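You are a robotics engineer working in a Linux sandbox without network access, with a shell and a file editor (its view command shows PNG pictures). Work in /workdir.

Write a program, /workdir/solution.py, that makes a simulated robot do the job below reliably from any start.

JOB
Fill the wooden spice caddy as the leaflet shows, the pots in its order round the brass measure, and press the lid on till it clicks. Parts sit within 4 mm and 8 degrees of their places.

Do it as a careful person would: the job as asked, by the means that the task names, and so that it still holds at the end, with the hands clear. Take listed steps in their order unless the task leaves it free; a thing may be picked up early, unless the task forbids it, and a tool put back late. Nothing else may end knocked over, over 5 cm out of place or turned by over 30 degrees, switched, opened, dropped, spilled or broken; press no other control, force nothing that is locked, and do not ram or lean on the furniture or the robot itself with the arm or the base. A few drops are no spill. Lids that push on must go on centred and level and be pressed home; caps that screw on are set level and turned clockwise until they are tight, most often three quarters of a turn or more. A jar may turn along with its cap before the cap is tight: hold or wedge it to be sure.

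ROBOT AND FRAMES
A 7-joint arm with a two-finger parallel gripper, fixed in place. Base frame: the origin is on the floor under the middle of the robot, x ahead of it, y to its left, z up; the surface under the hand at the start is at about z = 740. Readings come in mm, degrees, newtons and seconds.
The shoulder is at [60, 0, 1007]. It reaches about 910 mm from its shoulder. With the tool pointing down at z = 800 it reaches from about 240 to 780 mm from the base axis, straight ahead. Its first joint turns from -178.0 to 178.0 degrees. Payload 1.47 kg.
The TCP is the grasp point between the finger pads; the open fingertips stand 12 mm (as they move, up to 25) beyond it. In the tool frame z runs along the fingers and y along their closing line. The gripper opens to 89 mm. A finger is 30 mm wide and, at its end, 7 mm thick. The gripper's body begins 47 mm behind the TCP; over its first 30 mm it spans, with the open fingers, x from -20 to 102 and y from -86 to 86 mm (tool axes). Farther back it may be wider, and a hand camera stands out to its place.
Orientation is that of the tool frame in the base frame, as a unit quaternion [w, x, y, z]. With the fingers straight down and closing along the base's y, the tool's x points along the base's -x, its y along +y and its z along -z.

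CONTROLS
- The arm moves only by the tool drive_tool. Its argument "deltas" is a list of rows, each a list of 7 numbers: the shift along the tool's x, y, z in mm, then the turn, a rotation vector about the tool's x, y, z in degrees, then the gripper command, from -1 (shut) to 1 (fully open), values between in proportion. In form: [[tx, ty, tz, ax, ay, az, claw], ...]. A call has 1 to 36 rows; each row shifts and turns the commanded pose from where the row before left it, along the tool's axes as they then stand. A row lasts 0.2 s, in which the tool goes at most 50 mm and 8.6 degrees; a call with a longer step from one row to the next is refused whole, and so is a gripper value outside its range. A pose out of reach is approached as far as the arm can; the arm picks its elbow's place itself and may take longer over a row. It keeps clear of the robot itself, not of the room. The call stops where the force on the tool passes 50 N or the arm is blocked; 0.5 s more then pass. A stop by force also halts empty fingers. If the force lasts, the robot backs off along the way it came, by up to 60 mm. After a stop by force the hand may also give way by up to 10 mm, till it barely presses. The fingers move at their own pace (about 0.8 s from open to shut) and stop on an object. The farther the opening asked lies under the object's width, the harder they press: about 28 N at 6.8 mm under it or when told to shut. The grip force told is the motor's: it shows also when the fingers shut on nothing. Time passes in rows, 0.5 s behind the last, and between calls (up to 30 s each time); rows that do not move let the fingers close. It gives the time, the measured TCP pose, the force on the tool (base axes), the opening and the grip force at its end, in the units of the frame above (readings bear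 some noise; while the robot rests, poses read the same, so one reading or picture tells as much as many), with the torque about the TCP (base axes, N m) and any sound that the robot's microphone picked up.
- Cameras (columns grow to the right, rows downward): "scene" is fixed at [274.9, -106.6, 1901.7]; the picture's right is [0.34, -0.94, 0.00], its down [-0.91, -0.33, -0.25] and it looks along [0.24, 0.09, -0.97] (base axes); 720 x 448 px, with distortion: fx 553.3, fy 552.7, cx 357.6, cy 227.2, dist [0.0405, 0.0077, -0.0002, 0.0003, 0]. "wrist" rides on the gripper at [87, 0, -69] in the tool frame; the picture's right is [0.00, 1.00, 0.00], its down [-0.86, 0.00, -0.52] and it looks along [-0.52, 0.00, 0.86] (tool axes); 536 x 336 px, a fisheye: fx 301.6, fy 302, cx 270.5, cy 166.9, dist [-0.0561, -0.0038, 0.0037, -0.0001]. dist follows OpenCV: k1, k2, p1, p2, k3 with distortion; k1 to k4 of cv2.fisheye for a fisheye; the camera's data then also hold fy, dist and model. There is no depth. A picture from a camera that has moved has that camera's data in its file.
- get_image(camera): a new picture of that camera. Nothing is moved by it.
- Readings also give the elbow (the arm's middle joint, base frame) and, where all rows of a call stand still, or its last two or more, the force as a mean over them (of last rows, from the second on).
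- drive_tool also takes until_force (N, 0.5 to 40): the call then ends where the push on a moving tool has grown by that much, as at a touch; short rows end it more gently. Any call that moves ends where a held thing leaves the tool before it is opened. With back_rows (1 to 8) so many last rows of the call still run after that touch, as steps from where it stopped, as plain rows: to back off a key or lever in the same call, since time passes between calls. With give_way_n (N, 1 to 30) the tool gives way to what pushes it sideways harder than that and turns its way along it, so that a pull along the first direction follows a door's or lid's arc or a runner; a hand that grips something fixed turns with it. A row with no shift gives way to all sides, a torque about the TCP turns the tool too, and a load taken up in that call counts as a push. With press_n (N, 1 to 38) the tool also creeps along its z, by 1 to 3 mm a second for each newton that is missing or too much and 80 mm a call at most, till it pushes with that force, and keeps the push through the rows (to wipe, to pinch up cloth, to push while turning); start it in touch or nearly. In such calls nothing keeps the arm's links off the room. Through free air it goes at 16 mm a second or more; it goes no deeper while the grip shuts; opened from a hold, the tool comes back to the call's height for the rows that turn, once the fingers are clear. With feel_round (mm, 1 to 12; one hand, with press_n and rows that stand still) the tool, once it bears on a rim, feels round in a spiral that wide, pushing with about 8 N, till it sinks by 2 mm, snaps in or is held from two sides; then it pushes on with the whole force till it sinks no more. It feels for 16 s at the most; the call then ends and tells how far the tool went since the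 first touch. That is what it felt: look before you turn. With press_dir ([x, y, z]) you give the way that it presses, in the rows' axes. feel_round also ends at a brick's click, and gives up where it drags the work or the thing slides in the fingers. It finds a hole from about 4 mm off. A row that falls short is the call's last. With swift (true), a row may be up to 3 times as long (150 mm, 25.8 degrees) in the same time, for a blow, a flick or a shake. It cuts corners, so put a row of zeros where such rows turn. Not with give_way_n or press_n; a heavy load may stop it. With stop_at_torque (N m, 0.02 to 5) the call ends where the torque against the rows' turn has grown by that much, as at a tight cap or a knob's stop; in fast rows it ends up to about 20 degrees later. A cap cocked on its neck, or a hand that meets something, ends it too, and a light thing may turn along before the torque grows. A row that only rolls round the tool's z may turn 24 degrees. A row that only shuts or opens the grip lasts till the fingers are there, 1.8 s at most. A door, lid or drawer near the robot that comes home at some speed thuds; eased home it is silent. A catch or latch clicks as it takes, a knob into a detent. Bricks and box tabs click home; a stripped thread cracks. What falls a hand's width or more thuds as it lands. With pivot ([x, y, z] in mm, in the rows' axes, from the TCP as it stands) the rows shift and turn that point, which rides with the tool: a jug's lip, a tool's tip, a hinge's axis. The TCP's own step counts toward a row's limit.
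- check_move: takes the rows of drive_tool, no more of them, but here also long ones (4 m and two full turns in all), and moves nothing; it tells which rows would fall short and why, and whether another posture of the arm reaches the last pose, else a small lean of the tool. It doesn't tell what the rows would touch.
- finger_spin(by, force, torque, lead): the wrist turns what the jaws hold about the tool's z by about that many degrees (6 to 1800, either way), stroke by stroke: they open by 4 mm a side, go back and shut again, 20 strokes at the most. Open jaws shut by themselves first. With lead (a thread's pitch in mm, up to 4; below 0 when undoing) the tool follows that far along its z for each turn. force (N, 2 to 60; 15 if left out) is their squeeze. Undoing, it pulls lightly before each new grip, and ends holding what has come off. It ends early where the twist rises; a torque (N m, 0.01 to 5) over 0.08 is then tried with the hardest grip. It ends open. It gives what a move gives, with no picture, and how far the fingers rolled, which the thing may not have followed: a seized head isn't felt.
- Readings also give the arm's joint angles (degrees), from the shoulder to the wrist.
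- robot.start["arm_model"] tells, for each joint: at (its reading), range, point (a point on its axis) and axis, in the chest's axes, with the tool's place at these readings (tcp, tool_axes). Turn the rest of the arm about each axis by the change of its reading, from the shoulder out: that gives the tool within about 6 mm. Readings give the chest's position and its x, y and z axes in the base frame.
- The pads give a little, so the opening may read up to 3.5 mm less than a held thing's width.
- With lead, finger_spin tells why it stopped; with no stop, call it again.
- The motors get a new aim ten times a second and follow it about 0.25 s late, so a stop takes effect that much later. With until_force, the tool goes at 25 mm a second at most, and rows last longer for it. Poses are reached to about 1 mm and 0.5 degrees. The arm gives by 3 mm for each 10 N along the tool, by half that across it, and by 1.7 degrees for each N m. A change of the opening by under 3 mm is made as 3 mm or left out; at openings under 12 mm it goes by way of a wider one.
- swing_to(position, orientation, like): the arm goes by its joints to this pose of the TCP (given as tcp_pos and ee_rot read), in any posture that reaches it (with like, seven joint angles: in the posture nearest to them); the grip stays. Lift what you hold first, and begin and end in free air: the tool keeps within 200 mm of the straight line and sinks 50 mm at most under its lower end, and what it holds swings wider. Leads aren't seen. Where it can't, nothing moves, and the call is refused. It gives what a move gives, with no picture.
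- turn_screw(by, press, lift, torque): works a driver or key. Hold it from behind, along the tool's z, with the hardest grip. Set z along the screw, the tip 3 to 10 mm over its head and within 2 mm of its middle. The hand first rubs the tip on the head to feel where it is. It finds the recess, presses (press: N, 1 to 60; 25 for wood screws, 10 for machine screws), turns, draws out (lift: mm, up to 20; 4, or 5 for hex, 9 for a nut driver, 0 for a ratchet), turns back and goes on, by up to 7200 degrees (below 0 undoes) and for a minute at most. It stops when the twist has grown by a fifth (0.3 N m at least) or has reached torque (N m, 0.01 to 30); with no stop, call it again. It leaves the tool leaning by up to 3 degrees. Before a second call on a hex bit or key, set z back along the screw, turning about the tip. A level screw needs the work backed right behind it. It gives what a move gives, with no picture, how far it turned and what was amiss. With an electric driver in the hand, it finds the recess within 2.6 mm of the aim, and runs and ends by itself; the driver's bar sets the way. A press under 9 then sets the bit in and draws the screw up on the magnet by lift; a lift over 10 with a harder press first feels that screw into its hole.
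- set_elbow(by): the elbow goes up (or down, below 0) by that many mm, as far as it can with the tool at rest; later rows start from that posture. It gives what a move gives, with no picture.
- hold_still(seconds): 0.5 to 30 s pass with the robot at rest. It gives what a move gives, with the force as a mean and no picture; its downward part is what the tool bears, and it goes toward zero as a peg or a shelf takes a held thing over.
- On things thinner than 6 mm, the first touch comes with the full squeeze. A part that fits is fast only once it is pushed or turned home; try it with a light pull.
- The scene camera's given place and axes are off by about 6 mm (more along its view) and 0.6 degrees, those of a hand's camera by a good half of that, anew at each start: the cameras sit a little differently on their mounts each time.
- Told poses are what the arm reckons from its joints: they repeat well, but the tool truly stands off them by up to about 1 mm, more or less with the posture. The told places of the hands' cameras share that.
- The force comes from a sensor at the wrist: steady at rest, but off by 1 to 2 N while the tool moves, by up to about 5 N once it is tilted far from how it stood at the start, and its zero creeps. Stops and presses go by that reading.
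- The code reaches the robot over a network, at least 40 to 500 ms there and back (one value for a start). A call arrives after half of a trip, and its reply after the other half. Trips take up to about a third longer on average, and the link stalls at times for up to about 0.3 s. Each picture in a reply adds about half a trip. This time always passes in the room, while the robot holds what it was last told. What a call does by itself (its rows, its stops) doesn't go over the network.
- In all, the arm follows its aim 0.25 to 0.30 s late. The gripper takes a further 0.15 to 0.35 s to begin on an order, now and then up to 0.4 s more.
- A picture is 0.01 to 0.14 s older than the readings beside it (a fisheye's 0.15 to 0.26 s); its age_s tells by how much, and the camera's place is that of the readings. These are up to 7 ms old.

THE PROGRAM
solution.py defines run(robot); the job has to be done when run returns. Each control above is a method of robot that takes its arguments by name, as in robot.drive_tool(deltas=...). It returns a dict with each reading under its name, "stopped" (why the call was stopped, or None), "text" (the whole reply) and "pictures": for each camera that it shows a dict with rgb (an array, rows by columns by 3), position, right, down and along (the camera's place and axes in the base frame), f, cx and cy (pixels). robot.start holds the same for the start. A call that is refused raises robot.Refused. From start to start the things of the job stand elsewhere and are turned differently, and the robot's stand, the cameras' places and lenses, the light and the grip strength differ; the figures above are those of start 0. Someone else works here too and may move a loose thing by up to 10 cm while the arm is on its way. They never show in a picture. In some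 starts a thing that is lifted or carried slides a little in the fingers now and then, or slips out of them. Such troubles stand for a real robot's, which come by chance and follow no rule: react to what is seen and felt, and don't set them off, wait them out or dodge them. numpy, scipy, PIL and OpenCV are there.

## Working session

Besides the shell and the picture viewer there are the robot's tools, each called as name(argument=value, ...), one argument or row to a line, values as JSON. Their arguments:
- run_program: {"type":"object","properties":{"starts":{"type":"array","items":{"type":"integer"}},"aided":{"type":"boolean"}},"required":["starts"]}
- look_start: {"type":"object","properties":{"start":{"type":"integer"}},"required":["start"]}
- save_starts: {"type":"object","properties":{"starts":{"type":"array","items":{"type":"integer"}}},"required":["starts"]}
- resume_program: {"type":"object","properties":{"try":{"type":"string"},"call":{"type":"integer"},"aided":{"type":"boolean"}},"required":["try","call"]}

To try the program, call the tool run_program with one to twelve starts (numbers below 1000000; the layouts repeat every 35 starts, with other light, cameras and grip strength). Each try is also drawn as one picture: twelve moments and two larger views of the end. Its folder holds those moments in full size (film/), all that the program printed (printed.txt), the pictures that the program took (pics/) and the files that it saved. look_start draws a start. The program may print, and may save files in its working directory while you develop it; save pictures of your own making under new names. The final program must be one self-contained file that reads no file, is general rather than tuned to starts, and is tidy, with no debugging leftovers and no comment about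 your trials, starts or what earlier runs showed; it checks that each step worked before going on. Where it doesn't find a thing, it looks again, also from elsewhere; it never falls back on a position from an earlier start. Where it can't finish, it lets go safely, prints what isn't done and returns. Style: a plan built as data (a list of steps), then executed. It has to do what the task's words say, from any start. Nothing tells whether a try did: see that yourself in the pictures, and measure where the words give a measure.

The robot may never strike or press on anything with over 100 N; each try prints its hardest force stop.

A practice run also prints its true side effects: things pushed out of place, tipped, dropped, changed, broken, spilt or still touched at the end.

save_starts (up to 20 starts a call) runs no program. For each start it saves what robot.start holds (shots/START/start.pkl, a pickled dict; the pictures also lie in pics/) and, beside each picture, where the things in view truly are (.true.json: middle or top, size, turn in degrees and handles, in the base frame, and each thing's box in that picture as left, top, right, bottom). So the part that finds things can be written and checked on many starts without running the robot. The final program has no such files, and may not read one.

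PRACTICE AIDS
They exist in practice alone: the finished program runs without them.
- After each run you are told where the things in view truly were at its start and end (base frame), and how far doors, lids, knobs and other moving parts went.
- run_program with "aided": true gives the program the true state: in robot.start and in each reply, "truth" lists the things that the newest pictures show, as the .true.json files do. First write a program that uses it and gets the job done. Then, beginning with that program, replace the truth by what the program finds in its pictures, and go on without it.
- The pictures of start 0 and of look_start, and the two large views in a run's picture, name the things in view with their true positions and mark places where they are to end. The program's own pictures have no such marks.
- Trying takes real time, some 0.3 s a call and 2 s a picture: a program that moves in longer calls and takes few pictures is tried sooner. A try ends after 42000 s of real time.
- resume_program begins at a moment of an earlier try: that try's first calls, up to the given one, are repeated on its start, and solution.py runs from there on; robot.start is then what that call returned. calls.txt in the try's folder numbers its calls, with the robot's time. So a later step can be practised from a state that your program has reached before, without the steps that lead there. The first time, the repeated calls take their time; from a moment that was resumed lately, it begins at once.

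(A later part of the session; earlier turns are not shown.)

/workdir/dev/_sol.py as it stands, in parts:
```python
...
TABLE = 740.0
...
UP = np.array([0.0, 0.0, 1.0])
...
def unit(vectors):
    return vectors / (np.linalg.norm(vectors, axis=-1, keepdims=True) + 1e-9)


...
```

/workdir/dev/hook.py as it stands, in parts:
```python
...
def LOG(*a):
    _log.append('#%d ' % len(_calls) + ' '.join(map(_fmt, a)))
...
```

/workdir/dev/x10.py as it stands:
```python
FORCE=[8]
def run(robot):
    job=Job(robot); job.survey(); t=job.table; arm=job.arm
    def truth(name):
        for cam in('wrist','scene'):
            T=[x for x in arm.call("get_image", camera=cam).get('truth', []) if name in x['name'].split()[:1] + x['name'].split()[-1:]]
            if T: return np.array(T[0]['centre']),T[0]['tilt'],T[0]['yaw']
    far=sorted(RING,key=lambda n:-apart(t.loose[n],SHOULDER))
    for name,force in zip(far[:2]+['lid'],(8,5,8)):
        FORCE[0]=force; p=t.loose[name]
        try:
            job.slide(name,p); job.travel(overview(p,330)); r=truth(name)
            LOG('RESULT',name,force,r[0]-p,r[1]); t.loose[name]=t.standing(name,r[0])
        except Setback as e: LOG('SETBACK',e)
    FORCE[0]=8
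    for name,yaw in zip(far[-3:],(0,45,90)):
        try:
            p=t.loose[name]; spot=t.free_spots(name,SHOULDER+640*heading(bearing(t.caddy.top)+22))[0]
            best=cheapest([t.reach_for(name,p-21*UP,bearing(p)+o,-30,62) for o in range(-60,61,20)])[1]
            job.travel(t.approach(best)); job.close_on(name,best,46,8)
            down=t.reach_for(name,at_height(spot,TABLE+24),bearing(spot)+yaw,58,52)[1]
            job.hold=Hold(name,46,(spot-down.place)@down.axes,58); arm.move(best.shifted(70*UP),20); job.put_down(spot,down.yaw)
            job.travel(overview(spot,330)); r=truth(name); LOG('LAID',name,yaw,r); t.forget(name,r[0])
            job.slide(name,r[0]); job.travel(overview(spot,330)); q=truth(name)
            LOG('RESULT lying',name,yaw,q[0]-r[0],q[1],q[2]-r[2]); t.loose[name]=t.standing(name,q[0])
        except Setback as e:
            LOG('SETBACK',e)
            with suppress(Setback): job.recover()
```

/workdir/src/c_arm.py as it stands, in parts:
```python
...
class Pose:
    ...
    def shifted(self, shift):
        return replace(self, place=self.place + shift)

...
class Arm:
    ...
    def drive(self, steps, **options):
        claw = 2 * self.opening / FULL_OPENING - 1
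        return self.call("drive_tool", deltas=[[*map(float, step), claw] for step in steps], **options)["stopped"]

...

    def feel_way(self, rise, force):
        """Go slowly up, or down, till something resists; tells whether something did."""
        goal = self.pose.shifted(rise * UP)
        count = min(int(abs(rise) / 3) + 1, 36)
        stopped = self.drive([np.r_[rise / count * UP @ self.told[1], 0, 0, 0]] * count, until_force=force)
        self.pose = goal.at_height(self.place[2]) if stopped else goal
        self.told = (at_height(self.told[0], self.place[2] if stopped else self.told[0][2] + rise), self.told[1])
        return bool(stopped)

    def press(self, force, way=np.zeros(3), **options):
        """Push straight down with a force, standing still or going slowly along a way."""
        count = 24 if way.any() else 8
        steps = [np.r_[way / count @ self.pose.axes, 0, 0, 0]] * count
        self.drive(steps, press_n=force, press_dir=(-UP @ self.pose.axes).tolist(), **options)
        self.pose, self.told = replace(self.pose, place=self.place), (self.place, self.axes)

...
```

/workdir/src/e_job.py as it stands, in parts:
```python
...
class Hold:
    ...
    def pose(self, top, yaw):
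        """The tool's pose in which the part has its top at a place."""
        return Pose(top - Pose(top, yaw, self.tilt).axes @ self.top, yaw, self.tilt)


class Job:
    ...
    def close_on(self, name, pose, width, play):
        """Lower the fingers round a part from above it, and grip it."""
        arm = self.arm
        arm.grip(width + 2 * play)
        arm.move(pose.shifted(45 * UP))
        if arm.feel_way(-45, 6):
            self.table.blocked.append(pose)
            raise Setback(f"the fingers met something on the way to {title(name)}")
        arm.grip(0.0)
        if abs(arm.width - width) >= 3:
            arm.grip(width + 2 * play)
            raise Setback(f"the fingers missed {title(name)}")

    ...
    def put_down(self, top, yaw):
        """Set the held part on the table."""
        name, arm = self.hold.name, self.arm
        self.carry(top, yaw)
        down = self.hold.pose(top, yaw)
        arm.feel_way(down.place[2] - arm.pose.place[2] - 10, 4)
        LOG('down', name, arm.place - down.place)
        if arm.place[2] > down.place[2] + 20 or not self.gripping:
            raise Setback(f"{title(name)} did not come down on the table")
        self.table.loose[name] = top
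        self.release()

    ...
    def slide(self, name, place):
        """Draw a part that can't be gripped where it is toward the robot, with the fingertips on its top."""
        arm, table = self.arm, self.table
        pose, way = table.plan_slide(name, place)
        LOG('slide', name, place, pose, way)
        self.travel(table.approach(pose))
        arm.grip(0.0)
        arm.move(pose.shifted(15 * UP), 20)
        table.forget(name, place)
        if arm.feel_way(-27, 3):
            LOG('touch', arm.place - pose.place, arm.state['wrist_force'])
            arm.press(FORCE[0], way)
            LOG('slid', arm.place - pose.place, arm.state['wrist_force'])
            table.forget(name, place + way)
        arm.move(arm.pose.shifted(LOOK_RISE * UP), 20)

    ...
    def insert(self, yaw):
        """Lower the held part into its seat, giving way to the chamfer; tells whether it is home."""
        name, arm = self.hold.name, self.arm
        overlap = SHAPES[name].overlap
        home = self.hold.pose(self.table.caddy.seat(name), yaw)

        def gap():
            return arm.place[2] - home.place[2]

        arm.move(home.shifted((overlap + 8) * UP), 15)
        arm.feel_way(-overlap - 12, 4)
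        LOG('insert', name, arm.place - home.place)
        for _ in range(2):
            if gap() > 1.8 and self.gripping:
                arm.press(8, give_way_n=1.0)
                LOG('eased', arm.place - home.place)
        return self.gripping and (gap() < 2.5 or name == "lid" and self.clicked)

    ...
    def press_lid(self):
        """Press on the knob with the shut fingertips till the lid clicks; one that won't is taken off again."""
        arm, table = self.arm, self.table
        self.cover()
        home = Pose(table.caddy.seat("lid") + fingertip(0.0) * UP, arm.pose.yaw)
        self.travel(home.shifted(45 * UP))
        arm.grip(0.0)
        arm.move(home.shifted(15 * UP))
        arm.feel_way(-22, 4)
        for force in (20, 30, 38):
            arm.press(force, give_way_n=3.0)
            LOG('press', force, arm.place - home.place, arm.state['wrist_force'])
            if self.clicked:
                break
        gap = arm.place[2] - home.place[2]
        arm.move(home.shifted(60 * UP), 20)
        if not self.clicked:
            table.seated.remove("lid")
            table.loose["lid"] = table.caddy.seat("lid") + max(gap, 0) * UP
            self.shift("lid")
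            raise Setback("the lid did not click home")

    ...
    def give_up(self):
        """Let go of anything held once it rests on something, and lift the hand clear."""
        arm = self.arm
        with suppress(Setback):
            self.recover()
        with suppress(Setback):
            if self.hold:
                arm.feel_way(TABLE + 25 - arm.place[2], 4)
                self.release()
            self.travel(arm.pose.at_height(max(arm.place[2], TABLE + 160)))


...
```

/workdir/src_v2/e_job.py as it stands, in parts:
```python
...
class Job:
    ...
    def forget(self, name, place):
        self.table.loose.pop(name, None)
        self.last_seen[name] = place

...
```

View /workdir/viz/a.png

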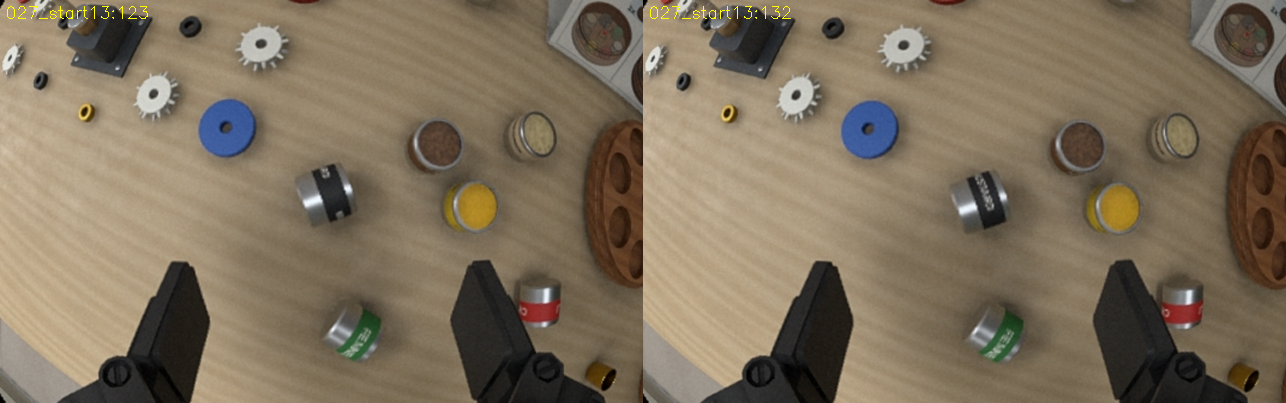

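```bash
cd /workdir; cp src_v6_snug/c_arm.py src/c_arm.py; python3 - <<'E'
import re
def sub(f,a,b):
    s=open(f).read(); assert s.count(a)==1,(f,a,s.count(a)); open(f,'w').write(s.replace(a,b))
f='src/c_arm.py'
s=open(f).read(); a=s.index('    def feel_way'); b=s.index('    def press')
s=s[:a]+'''    def feel_way(self, way, force):
        """Go slowly along a way till something resists; tells whether something did."""
        place, axes = self.told
        count = min(int(np.linalg.norm(way) / 3) + 1, 36)
        stopped = self.drive([np.r_[way / count @ axes, 0, 0, 0]] * count, until_force=force)

        def gone(start):
            return (self.place - start) @ unit(way) * unit(way) if stopped else way

        self.pose, self.told = self.pose.shifted(gone(self.pose.place)), (place + gone(place), axes)
        return bool(stopped)

'''+s[b:]
open(f,'w').write(s)
f='src/e_job.py'
sub(f,"arm.feel_way(-45, 6)","arm.feel_way(-45 * UP, 6)")
sub(f,"arm.feel_way(down.place[2] - arm.pose.place[2] - 10, 4)","arm.feel_way((down.place[2] - arm.pose.place[2] - 10) * UP, 4)")
sub(f,"arm.feel_way(-overlap - 12, 4)","arm.feel_way(-(overlap + 12) * UP, 4)")
sub(f,"arm.feel_way(-22, 4)","arm.feel_way(-22 * UP, 4)")
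sub(f,"arm.feel_way(TABLE + 25 - arm.place[2], 4)","arm.feel_way((TABLE + 25 - arm.place[2]) * UP, 4)")
sub(f,"arm.feel_way(-27, 3)","arm.feel_way(-27 * UP, 3)")
sub(f,'''            arm.press(FORCE[0], way)
            LOG('slid', arm.place - pose.place, arm.state['wrist_force'])
            table.forget(name, place + way)
''','''            arm.press(6)
            LOG('pressed', arm.place - pose.place, arm.state['wrist_force'])
            stopped = arm.feel_way(way, 12)
            LOG('slid', stopped, arm.place - pose.place, arm.state['wrist_force'])
            table.forget(name, place + arm.place - pose.place)
''')
E
grep -n feel_way src/*.py | cut -c1-140; sed -i 's/for name,yaw in zip(far\[-3:\],(0,45,90))/for name,yaw in zip(far[-4:],(30,60,90,-60))/; s/zip(far\[:2\]+/zip(far[:1]+/' dev/x10.py; python3 dev/exp.py dev/x10.py
```

```text
src/c_arm.py:187:    def feel_way(self, way, force):
src/e_job.py:210:        if arm.feel_way(-45 * UP, 6):
src/e_job.py:277:        arm.feel_way((down.place[2] - arm.pose.place[2] - 10) * UP, 4)
src/e_job.py:301:        if arm.feel_way(-27 * UP, 3):
src/e_job.py:305:            stopped = arm.feel_way(way, 12)
src/e_job.py:361:        arm.feel_way(-(overlap + 12) * UP, 4)
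src/e_job.py:426:        arm.feel_way(-22 * UP, 4)
src/e_job.py:466:                arm.feel_way((TABLE + 25 - arm.place[2]) * UP, 4)
```

run_program(
  starts=[20,13,7],
  aided=true,
)

```text
start 20: the program ran to its end; ended at 331 s after 150 calls; force stops 0; side effects: none; picture: runs/028_start20/film.png
truly, at the start (base frame, mm): round wooden spice caddy middle [687.0, -45.0, 757.0], turned -95.0 degrees; yellow turmeric pot middle [656.0, 149.0, 761.0], turned -69.0 degrees; red chilli pot middle [488.0, 53.0, 761.0], turned -144.0 degrees; white salt pot middle [713.0, 317.0, 761.0], turned -31.0 degrees; green fennel pot middle [743.0, 165.0, 761.0], turned -90.0 degrees; black mustard pot middle [470.0, 259.0, 761.0], turned 103.0 degrees; beige coriander pot middle [559.0, 208.0, 761.0], turned 109.0 degrees; brown cumin pot middle [900.0, 217.0, 761.0], turned 88.0 degrees; brass measure middle [480.0, -181.0, 760.0], turned 151.0 degrees; wooden window lid middle [667.0, -356.0, 777.0], turned -66.0 degrees
truly, at the end (base frame, mm): round wooden spice caddy middle [687.0, -45.0, 757.0], turned -95.0 degrees; yellow turmeric pot middle [623.0, 166.0, 763.0], turned -35.0 degrees; red chilli pot middle [504.0, 91.0, 763.0], turned 41.0 degrees; white salt pot middle [713.0, 317.0, 761.0], turned -31.0 degrees; green fennel pot middle [743.0, 165.0, 761.0], turned -90.0 degrees; black mustard pot middle [497.0, 186.0, 763.0], turned -157.0 degrees; beige coriander pot middle [604.0, 261.0, 763.0], turned 178.0 degrees; brown cumin pot middle [830.0, 217.0, 761.0], turned 88.0 degrees; brass measure middle [480.0, -181.0, 760.0], turned 151.0 degrees; wooden window lid middle [620.0, -324.0, 777.0], turned -63.0 degrees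; blue guide ring middle [595.0, 430.0, 745.0], turned -134.0 degrees; white studded wheel middle [685.0, 430.0, 747.0], turned 141.0 degrees

start 13: the program ran to its end; ended at 364 s after 154 calls; force stops 0; side effects: none; picture: runs/028_start13/film.png
truly, at the start (base frame, mm): round wooden spice caddy middle [643.0, -15.0, 757.0], turned -87.0 degrees; yellow turmeric pot middle [549.0, 244.0, 761.0], turned 26.0 degrees; red chilli pot middle [443.0, 264.0, 761.0], turned 88.0 degrees; white salt pot middle [868.0, 309.0, 761.0], turned -54.0 degrees; green fennel pot middle [376.0, 340.0, 761.0], turned -78.0 degrees; black mustard pot middle [426.0, 102.0, 761.0], turned -60.0 degrees; beige coriander pot middle [639.0, 196.0, 761.0], turned 106.0 degrees; brown cumin pot middle [647.0, 326.0, 761.0], turned 42.0 degrees; brass measure middle [417.0, -40.0, 760.0], turned -6.0 degrees; wooden window lid middle [505.0, -332.0, 777.0], turned -46.0 degrees
truly, at the end (base frame, mm): round wooden spice caddy middle [643.0, -15.0, 757.0], turned -87.0 degrees; yellow turmeric pot middle [503.0, 221.0, 763.0], turned 148.0 degrees; red chilli pot middle [534.0, 301.0, 763.0], turned -177.0 degrees; white salt pot middle [802.0, 284.0, 761.0], turned -54.0 degrees; green fennel pot middle [529.0, 135.0, 763.0], turned 16.0 degrees; black mustard pot middle [409.0, 299.0, 763.0], turned -106.0 degrees; beige coriander pot middle [639.0, 196.0, 761.0], turned 106.0 degrees; brown cumin pot middle [647.0, 326.0, 761.0], turned 42.0 degrees; brass measure middle [417.0, -40.0, 760.0], turned -6.0 degrees; wooden window lid middle [461.0, -295.0, 777.0], turned -44.0 degrees; blue guide ring middle [545.0, 480.0, 745.0], turned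 -134.0 degrees; white studded wheel middle [635.0, 480.0, 747.0], turned 141.0 degrees; white studded wheel middle [555.0, 570.0, 747.0], turned 107.0 degrees; black spacer middle [640.0, 570.0, 745.0], turned 158.0 degrees; red guide ring middle [730.0, 470.0, 745.0], turned 90.0 degrees

start 7: the program ran to its end; ended at 272 s after 116 calls; force stops 0; side effects: none; picture: runs/028_start7/film.png
truly, at the start (base frame, mm): round wooden spice caddy middle [615.0, -382.0, 757.0], turned -91.0 degrees; yellow turmeric pot middle [739.0, -120.0, 761.0], turned 153.0 degrees; red chilli pot middle [446.0, -402.0, 761.0], turned -100.0 degrees; white salt pot middle [873.0, -93.0, 761.0], turned -74.0 degrees; green fennel pot middle [736.0, -13.0, 761.0], turned -38.0 degrees; black mustard pot middle [414.0, -276.0, 761.0], turned -158.0 degrees; beige coriander pot middle [691.0, -220.0, 761.0], turned 113.0 degrees; brown cumin pot middle [533.0, -138.0, 761.0], turned 52.0 degrees; brass measure middle [410.0, -485.0, 760.0], turned -41.0 degrees; wooden window lid middle [606.0, -667.0, 777.0], turned 60.0 degrees
truly, at the end (base frame, mm): round wooden spice caddy middle [615.0, -382.0, 757.0], turned -91.0 degrees; yellow turmeric pot middle [739.0, -120.0, 761.0], turned 153.0 degrees; red chilli pot middle [449.0, -396.0, 761.0], turned -93.0 degrees; white salt pot middle [803.0, -85.0, 761.0], turned -74.0 degrees; green fennel pot middle [736.0, -13.0, 761.0], turned -38.0 degrees; black mustard pot middle [579.0, -7.0, 763.0], turned -151.0 degrees; beige coriander pot middle [691.0, -220.0, 761.0], turned 113.0 degrees; brown cumin pot middle [616.0, -124.0, 763.0], turned 167.0 degrees; brass measure middle [410.0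, -485.0, 760.0], turned -41.0 degrees; wooden window lid middle [569.0, -622.0, 777.0], turned 60.0 degrees; blue guide ring middle [545.0, 80.0, 745.0], turned -134.0 degrees; white studded wheel middle [635.0, 80.0, 747.0], turned 141.0 degrees; white studded wheel middle [555.0, 170.0, 747.0], turned 107.0 degrees; red guide ring middle [730.0, 70.0, 745.0], turned 90.0 degrees; black spacer middle [640.0, 170.0, 745.0], turned 158.0 degrees; beech handle middle [715.0, 165.0, 776.0], turned 90.0 degrees
```

```bash
cd /workdir; for d in runs/028_*; do echo == $d; grep -v " calib \| loose \| down \|unwind\| touch \| slide " $d/log.txt | cut -c1-200; done
```

```text
== runs/028_start13
#25 pressed [ 0.8   0.27 -0.65] (-0.80 -0.10 5.90)
#26 slid False [-65.5  -24.73  -1.25] (2.70 0.40 4.80)
#31 RESULT white 8 [-68.   -28.   -21.38] 0
#38 pressed [ 0.9  -0.32  1.17] (-2.10 1.70 6.10)
#39 slid False [-54.    40.18   0.67] (0.90 -0.20 4.30)
#43 RESULT lid 5 [-45.    33.   -37.38] 0
#61 LAID yellow 30 ([553. 268. 763.] 90 148.00)
#66 pressed [0.43 0.57 1.97] (-1.40 -1.30 6.20)
#67 slid False [-49.57 -45.73   1.57] (1.20 0.70 3.10)
#72 RESULT lying yellow 30 [-50. -47.   0.] 90 0.00
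#89 LAID red 60 ([541. 320. 763.] 90 -177.00)
#94 pressed [1.78 0.06 1.77] (0.80 -1.10 6.50)
#95 slid False [-58.12 -38.44  -2.43] (0.40 -0.10 -0.30)
#100 RESULT lying red 60 [ -7. -19.   0.] 90 0.00
#117 LAID green 90 ([554. 142. 762.] 92 17.00)
#122 pressed [2.46 0.64 0.57] (1.00 0.70 6.60)
#123 slid False [-66.44 -19.26  -3.23] (0.40 0.40 -0.10)
#128 RESULT lying green 90 [-25.  -7.   1.] 90 -1.00
#143 LAID black -60 ([426. 296. 763.] 90 -111.00)
#148 pressed [0.23 1.68 1.67] (-1.40 1.20 6.50)
#149 slid False [-53.37 -43.02  -0.93] (0.50 0.60 0.10)
#154 RESULT lying black -60 [-17.   3.   0.] 91 5.00
== runs/028_start20
#23 pressed [ 0.94 -0.1  -3.55] (2.00 -2.20 5.50)
#24 slid False [-69.76  -0.5   -3.45] (2.10 -2.50 5.90)
#29 RESULT brown 8 [-70.     1.   -20.72] 0
#36 pressed [ 1.09 -0.35 -0.33] (-2.10 1.20 6.10)
#37 slid False [-57.71  34.15  -0.43] (1.40 -0.60 4.00)
#42 RESULT lid 5 [-46.    30.   -36.72] 0
#59 LAID yellow 30 ([666. 225. 763.] 90 -39.00)
#64 pressed [ 0.74 -0.01  0.27] (-0.70 -1.10 5.60)
#65 slid False [-43.56 -53.51   0.37] (1.90 1.10 4.80)
#70 RESULT lying yellow 30 [-43. -59.   0.] 91 4.00
#86 LAID beige 60 ([614. 277. 763.] 90 178.00)
#91 pressed [ 1.35 -0.18  0.17] (0.70 -2.10 6.50)
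#92 slid False [-62.15 -31.28  -4.53] (1.00 -0.40 0.60)
#97 RESULT lying beige 60 [-10. -16.   0.] 90 0.00
#114 LAID black 90 ([523. 197. 763.] 90 -157.00)
#119 pressed [ 2.44  0.58 -1.33] (1.80 -0.30 5.90)
#120 slid False [-62.86 -26.92  -4.73] (0.70 -0.40 0.70)
#125 RESULT lying black 90 [-27. -11.   0.] 90 0.00
#139 LAID red -60 ([555.  88. 763.] 91 -135.00)
#144 pressed [ 1.28  1.43 -0.33] (0.20 1.10 6.50)
#145 slid False [-68.22 -12.17  -4.23] (0.80 -0.40 0.30)
#150 RESULT lying red -60 [-51.   3.   0.] 90 176.00
== runs/028_start7
#27 pressed [ 0.35 -0.31 -3.08] (-0.40 0.10 5.90)
#28 slid False [-67.45   7.99  -3.08] (2.20 0.00 5.00)
#33 RESULT white 8 [-71.     7.   -20.73] 0
#38 pressed [ 0.9  -0.38  0.27] (-0.40 0.50 5.70)
#39 slid False [-41.9   50.72  -0.03] (2.60 -3.30 5.60)
#44 RESULT lid 5 [-37.    42.   -36.73] 0
#52 SETBACK a pose was not reached
#60 STOP stopped in row 5: the held thing left the tool; the commanded pose is now the measured one
#60 SETBACK a move was stopped in row 5: the held thing left the tool
#79 LAID brown 90 ([ 640. -130.  762.] 88 166.00)
#84 pressed [ 0.79 -0.72 -0.93] (0.90 -0.40 5.30)
#85 slid False [-67.91  14.58  -4.43] (0.10 -0.30 -0.20)
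#90 RESULT lying brown 90 [-24.   6.   1.] 90 1.00
#105 LAID black -60 ([601. -20. 763.] 90 -152.00)
#110 pressed [2.31 0.54 0.27] (-0.20 1.70 5.70)
#111 slid False [-68.09   2.24  -3.13] (0.70 0.00 -0.50)
#116 RESULT lying black -60 [-22.  13.   0.] 90 1.00
```

```bash
cd /workdir; ls; ls src dev; wc -l src/*; cat dev/build.py
```

```text
dev
pics
runs
shots
solution.py
solution_v5.py
src
src_v1
src_v2
src_v3
src_v4
src_v5
src_v6_snug
start0
viz
dev:
_sol.py
base.py
build.py
colours.pkl
cs.py
ds.py
e1.py
e2.py
ends.py
ends.txt
exp.py
fs.py
geo.py
hook.py
leaf.pkl
lib.py
m2.py
mont.py
off30.npy
ps.py
pv.py
rep.py
rl.py
summ.py
t1.py
t10.py
t11.py
t12.py
t13.py
t14.py
t15.py
t16.py
t17.py
t18.py
t19.py
t2.py
t20.py
t21.py
t22.py
t23.py
t24.py
t25.py
t26.py
t27.py
t28.py
t29.py
t3.py
t30.py
t31.py
t32.py
t33.py
t34.py
t35.py
t36.py
t37.py
t38.py
t4.py
t5.py
t6.py
t7.py
t8.py
t9.py
x10.py
x5.py
x6.py
x7.py
x8.py
x9.py

src:
a_head.py
b_see.py
c_arm.py
d_plan.py
e_job.py
  147 src/a_head.py
  546 src/b_see.py
  208 src/c_arm.py
  262 src/d_plan.py
  500 src/e_job.py
 1663 total
import sys,glob,re
src=''.join(open(f).read() for f in sorted(glob.glob('/workdir/src/*.py')))
if 'dev' in sys.argv: src+=open('/workdir/dev/hook.py').read()
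else: src=''.join(l for l in src.splitlines(True) if not l.strip().startswith('LOG('))
open('/workdir/solution.py','w').write(src)
```

```bash
cd /workdir; cat src/a_head.py src/c_arm.py
```

```text
"""Fill the wooden spice caddy as its leaflet shows and press the lid on.

Lengths are in mm, angles in degrees, forces in newtons, places in the base frame.
Everything is found with the wrist camera, whose mounting is calibrated on the caddy.
"""
from contextlib import suppress
from copy import copy
from dataclasses import dataclass, replace
from functools import lru_cache
from itertools import chain, product

import cv2
import numpy as np
from scipy.optimize import least_squares, linear_sum_assignment
from scipy.spatial.transform import Rotation

# ---------------------------------------------------------------- the job

# The leaflet's view from above, anticlockwise from the front.
RING = ["yellow", "red", "white", "green", "black", "beige", "brown"]
FILLING = ["measure", *RING]

# ---------------------------------------------------------------- the things

TABLE = 740.0
MOVED_AT_MOST = 130.0
CADDY_RADIUS, CADDY_HEIGHT, HOLE_DEPTH = 109.0, 34.0, 14.0
RING_RADIUS, POT_HOLE, MEASURE_HOLE = 71.7, 24.1, 17.1
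LID_RADIUS, LID_WALL = 108.5, 45.0
LEAFLET_WIDTH, LEAFLET_DEPTH, LEAFLET_HEIGHT, LEAFLET_LEAN = 420.0, 193.0, 265.0, 27.0


@dataclass(frozen=True)
class Edge:
    """A circle that borders some faces of a part; a rounded edge seems to lie `bulge` outside its core."""
    radius: float
    depth: float
    faces: tuple
    bulge: float = 0.0


@dataclass(frozen=True)
class Shape:
    """A round part, how far it sinks onto the caddy, its edges, and those that show once it has fallen."""
    grip_radius: float
    radius: float
    height: float
    overlap: float
    edges: tuple
    base_edges: tuple = ()

    @property
    def rim(self):
        """The same part with only the edges of its top, which nothing hides in the caddy."""
        return replace(self, edges=self.edges[:2])


TOP, WALL, BASE = ("top",), ("wall",), ("base",)
POT = Shape(23.0, 23.0, 42.0, HOLE_DEPTH,
            (Edge(19.6, -0.1, TOP), Edge(22.15, 0.9, TOP + WALL, 0.62), Edge(23.0, 6.1, WALL), Edge(23.0, 25.5, WALL)),
            (Edge(21.3, 42.0, WALL + BASE),))
MEASURE = Shape(16.0, 16.0, 40.0, HOLE_DEPTH,
                (Edge(14.4, -0.3, TOP), Edge(15.6, 0.5, TOP + WALL), Edge(15.7, 37.8, WALL)),
                (Edge(15.0, 39.5, BASE),))
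LID = Shape(15.0, LID_RADIUS, 74.0, 7.0, (Edge(105.85, 30.65, TOP, 2.6), Edge(96.2, 29.75, TOP)))
SHAPES = {"measure": MEASURE, "lid": LID, **{name: POT for name in RING}}

# Colours are (lightness, red - green, green - blue) in logarithms, less those of the table.
SPICES = {
    "yellow": (-0.17, 0.12, 0.89),
    "red": (-0.49, 0.66, -0.04),
    "white": (0.44, -0.13, -0.21),
    "green": (-0.31, -0.32, 0.36),
    "black": (-0.79, -0.05, -0.23),
    "beige": (0.07, -0.02, 0.08),
    "brown": (-0.52, 0.13, 0.03),
}

# ---------------------------------------------------------------- the robot

SHOULDER = np.array([60.0, 0.0, 1007.0])
ARM_LENGTH, WRIST_OFFSET, WRIST_RADIUS, HAND_LENGTH = 648.7, 76.0, 50.0, 246.8
FULL_OPENING = 89.0
CAMERA_PLACE = np.array([87.0, 0.0, -69.0])
CAMERA_LEAN = 31.1
UP = np.array([0.0, 0.0, 1.0])


def title(name):
    return f"the {name} pot" if name in RING else f"the {name}"


def turn(axis, degrees):
    return Rotation.from_euler(axis, degrees, degrees=True).as_matrix()


def spin(vector):
    return Rotation.from_rotvec(np.radians(vector)).as_matrix()


def unit(vectors):
    return vectors / (np.linalg.norm(vectors, axis=-1, keepdims=True) + 1e-9)


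def heading(degrees):
    angle = np.radians(degrees)
    return np.stack([np.cos(angle), np.sin(angle), np.zeros_like(angle)], -1)


def bearing(place):
    """The direction in which a place lies from the shoulder."""
    return np.degrees(np.arctan2(place[1] - SHOULDER[1], place[0] - SHOULDER[0]))


def wrap(angle, about=0.0):
    """The same direction, within half a turn of another."""
    return about + (angle - about + 180) % 360 - 180


def at_height(place, z):
    return np.array([place[0], place[1], z], float)


def apart(a, b):
    return float(np.hypot(a[0] - b[0], a[1] - b[1]))


def fingertip(opening):
    """How far beyond the TCP the fingers end; their linkage swings forward as they shut."""
    return np.sqrt(55.0 ** 2 - (opening / 2 - 9.0) ** 2) - 30.0


def hand_boxes(opening):
    """The hand as boxes (x, y and z spans) in the tool frame; the first eight are the fingers."""
    pad, tip = opening / 2, fingertip(opening)
    finger = [((-15, 15), (pad, pad + 7), (tip - 12, tip)),
              ((-15, 15), (pad, pad + 14), (tip - 38, tip - 12)),
              ((-15, 15), (pad - 2, pad + 22), (-47, tip - 36)),
              ((-8, 8), (pad, 52 + 0.38 * opening), (-95, -42))]
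    mirrored = [(x, (-y[1], -y[0]), z) for x, y, z in finger]
    return finger + mirrored + [((-22, 22), (-52, 52), (-90, -47)),
                                ((-37, 37), (-52, 52), (-150, -90)),
                                ((-56, -25), (-18, 18), (-135, -85)),
                                ((78, 112), (-18, 18), (-105, -58)),
                                ((-50, 50), (-50, 50), (-290, -150))]


# ---------------------------------------------------------------- poses and room for the hand

@dataclass(frozen=True)
class Pose:
    """A TCP place; yaw is the direction of the camera's side, and tilt swings the fingers toward it."""
    place: np.ndarray
    yaw: float
    tilt: float = 0.0

    @property
    def axes(self):
        return turn("z", self.yaw) @ turn("y", -self.tilt) @ np.diag([1.0, -1.0, -1.0])

    def shifted(self, shift):
        return replace(self, place=self.place + shift)

    def at_height(self, z):
        return replace(self, place=at_height(self.place, z))

    def toward(self, other, share):
        return Pose(*(a + (b - a) * share for a, b in
                      zip((self.place, self.yaw, self.tilt), (other.place, other.yaw, other.tilt))))

    @property
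    def wrist(self):
        """Where the forearm ends: off the hand's axis, toward the shoulder."""
        fingers = self.axes[:, 2]
        root = self.place - HAND_LENGTH * fingers
        return root + WRIST_OFFSET * unit(np.cross(fingers, np.cross(SHOULDER - root, fingers)))

    @property
    def roll(self):
        """The last joint's reading when the wrist stands so."""
        x, y, _ = (self.wrist - self.place) @ self.axes
        return np.degrees(np.arctan2(y, -x))

    @property
    def slack(self):
        """How much of the arm's length is to spare in this pose."""
        return ARM_LENGTH - np.linalg.norm(self.wrist - SHOULDER)


def viewpoint(target, distance, yaw, tilt):
    """The pose from which the camera has a target in the middle of its picture."""
    axes = Pose(target, yaw, tilt).axes
    return Pose(target - axes @ (CAMERA_PLACE + distance * turn("y", -CAMERA_LEAN)[:, 2]), yaw, tilt)


def overview(place, distance):
    """A pose from which the camera looks down on a place on the table, or as near it as is easy."""
    reach = apart(place, SHOULDER)
    target = at_height(SHOULDER + np.clip(reach, 300, 760) * heading(bearing(place)), TABLE)
    return viewpoint(target, distance, bearing(place) / 2, np.interp(reach, (320, 520, 760), (12, CAMERA_LEAN, 42)))


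@lru_cache
def hand_points(opening):
    points = []
    for index, box in enumerate(hand_boxes(opening)):
        step = 6 if index < 8 else 15
        points += product(*[np.linspace(low, high, int((high - low) / step) + 2) for low, high in box])
    return np.array(points)


def clearance(points, posts, leaflets):
    """The least gap between some points and the table, upright cylinders and leaflets."""
    gaps = [points[:, 2] - TABLE]
    for top, radius in posts:
        beside, above = np.hypot(*(points[:, :2] - top[:2]).T) - radius, points[:, 2] - top[2]
        gaps.append(np.where((beside > 0) & (above > 0), np.hypot(beside, above), np.maximum(beside, above)))
    for foot, angle in leaflets:
        back, side, up = ((points - foot) @ turn("z", angle)).T
        before = up * np.sin(np.radians(LEAFLET_LEAN)) - back * np.cos(np.radians(LEAFLET_LEAN))
        outside = [before, abs(side) - LEAFLET_WIDTH / 2, up - LEAFLET_HEIGHT, back - LEAFLET_DEPTH]
        gaps.append(np.max(outside, axis=0) - 3.0)
    return float(np.min(gaps))


# ---------------------------------------------------------------- the arm

class Setback(Exception):
    """A step did not work as planned; it may be tried again."""


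class OutOfReach(Setback):
    """The arm's present posture does not get the tool to a pose."""


class Arm:
    """Moves the tool between poses.

    The controls take steps from the pose last commanded, which is not reported. `pose` is where
    the tool is meant to be, and `told` (place, axes) the best guess of the commanded pose.
    """

    def __init__(self, robot):
        self.robot, self.state = robot, robot.start
        self.opening, self.sounds = FULL_OPENING, []
        self.adopt()

    @property
    def place(self):
        return np.array(self.state["tcp_pos"], float)

    @property
    def axes(self):
        return Rotation.from_quat(np.roll(self.state["ee_rot"], -1)).as_matrix()

    @property
    def width(self):
        return self.state["gripper_width"]

    @property
    def awkward(self):
        """Whether the elbow has drifted aside or the wrist has turned over, which costs reach."""
        joints = self.state["joint angles"]
        return abs(joints[0] - bearing(self.place)) > 40 or abs(joints[6] - self.pose.roll) > 80

    def call(self, control, **arguments):
        """Use one of the robot's controls, and keep its readings and sounds."""
        try:
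            reply = getattr(self.robot, control)(**arguments)
        except self.robot.Refused as refusal:
            raise Setback(f"the robot refused a call ({refusal})") from refusal
        if reply.get("heard"):
            self.sounds.append(reply["heard"])
        if "tcp_pos" in reply:
            self.state = reply
        return reply

    def drive(self, steps, **options):
        claw = 2 * self.opening / FULL_OPENING - 1
        return self.call("drive_tool", deltas=[[*map(float, step), claw] for step in steps], **options)["stopped"]

    def adopt(self):
        """Take the measured pose as the meant and the commanded one."""
        yaw = wrap(np.degrees(np.arctan2(self.axes[0, 1], -self.axes[1, 1])), bearing(self.place))
        tilt = np.degrees(np.arctan2(self.axes[:, 2] @ heading(yaw), -self.axes[2, 2]))
        self.pose, self.told = Pose(self.place, yaw, tilt), (self.place, self.axes)

    def arrive(self, goal):
        """Compare the measured pose with a goal and learn from the gap; tells if it is small."""
        shift = self.place - goal.place
        twist = Rotation.from_matrix(self.axes @ goal.axes.T).as_rotvec(degrees=True)
        there = np.linalg.norm(shift) < 2.5 and np.linalg.norm(twist) < 1.0
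        share = 0.4 if there else 1.0
        self.pose, self.told = goal, (goal.place + share * shift, spin(share * twist) @ goal.axes)
        return there

    def swing(self, goal):
        """Go to a pose in free air by the joints, ending with the elbow up."""
        quaternion = np.roll(Rotation.from_matrix(goal.axes).as_quat(), 1)
        like = [bearing(goal.place), 20, 0, 90, 0, 70, goal.roll]
        self.call("swing_to", position=goal.place.tolist(), orientation=quaternion.tolist(),
                  like=[float(angle) for angle in like])
        if not self.arrive(goal):
            self.adopt()
            self.move(goal)

    def steps(self, goal, speed):
        """Rows that ease to a goal at up to `speed` mm a row, and a last one that stands still."""
        place, axes = self.told
        start = replace(self.pose, place=place)
        error = Rotation.from_matrix(axes @ start.axes.T).as_rotvec(degrees=True)
        swing = np.hypot(goal.yaw - start.yaw, goal.tilt - start.tilt) + np.linalg.norm(error)
        count = int(1.5 * max(np.linalg.norm(goal.place - place) / speed, swing / 8.4)) + 1
        shares = np.linspace(0, 1, count + 1)
        path = [(start.toward(goal, share).place, spin((1 - share) * error) @ start.toward(goal, share).axes)
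                for share in shares ** 2 * (3 - 2 * shares)]
        return [np.r_[(b[0] - a[0]) @ a[1], Rotation.from_matrix(a[1].T @ b[1]).as_rotvec(degrees=True)]
                for a, b in zip(path, path[1:])] + [np.zeros(6)]

    def move(self, goal, speed=48):
        """Go to a pose through free air."""
        for options in ({}, {"until_force": 12}, {"until_force": 12}):
            steps = self.steps(goal, speed)
            for first in range(0, len(steps), 36):
                stopped = self.drive(steps[first:first + 36], **options)
                if stopped:
                    self.adopt()
                    raise Setback(f"a move was {stopped.split(';')[0]}")
            if self.arrive(goal):
                return
        self.adopt()
        raise OutOfReach("a pose was not reached")

    def feel_way(self, way, force):
        """Go slowly along a way till something resists; tells whether something did."""
        place, axes = self.told
        count = min(int(np.linalg.norm(way) / 3) + 1, 36)
        stopped = self.drive([np.r_[way / count @ axes, 0, 0, 0]] * count, until_force=force)

        def gone(start):
            return (self.place - start) @ unit(way) * unit(way) if stopped else way

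        self.pose, self.told = self.pose.shifted(gone(self.pose.place)), (place + gone(place), axes)
        return bool(stopped)

    def press(self, force, **options):
        """Push straight down with a force."""
        self.drive([np.zeros(6)] * 8, press_n=force, press_dir=(-UP @ self.pose.axes).tolist(), **options)
        self.pose, self.told = replace(self.pose, place=self.place), (self.place, self.axes)

    def grip(self, opening):
        self.opening = opening
        self.drive([np.zeros(6)])
```

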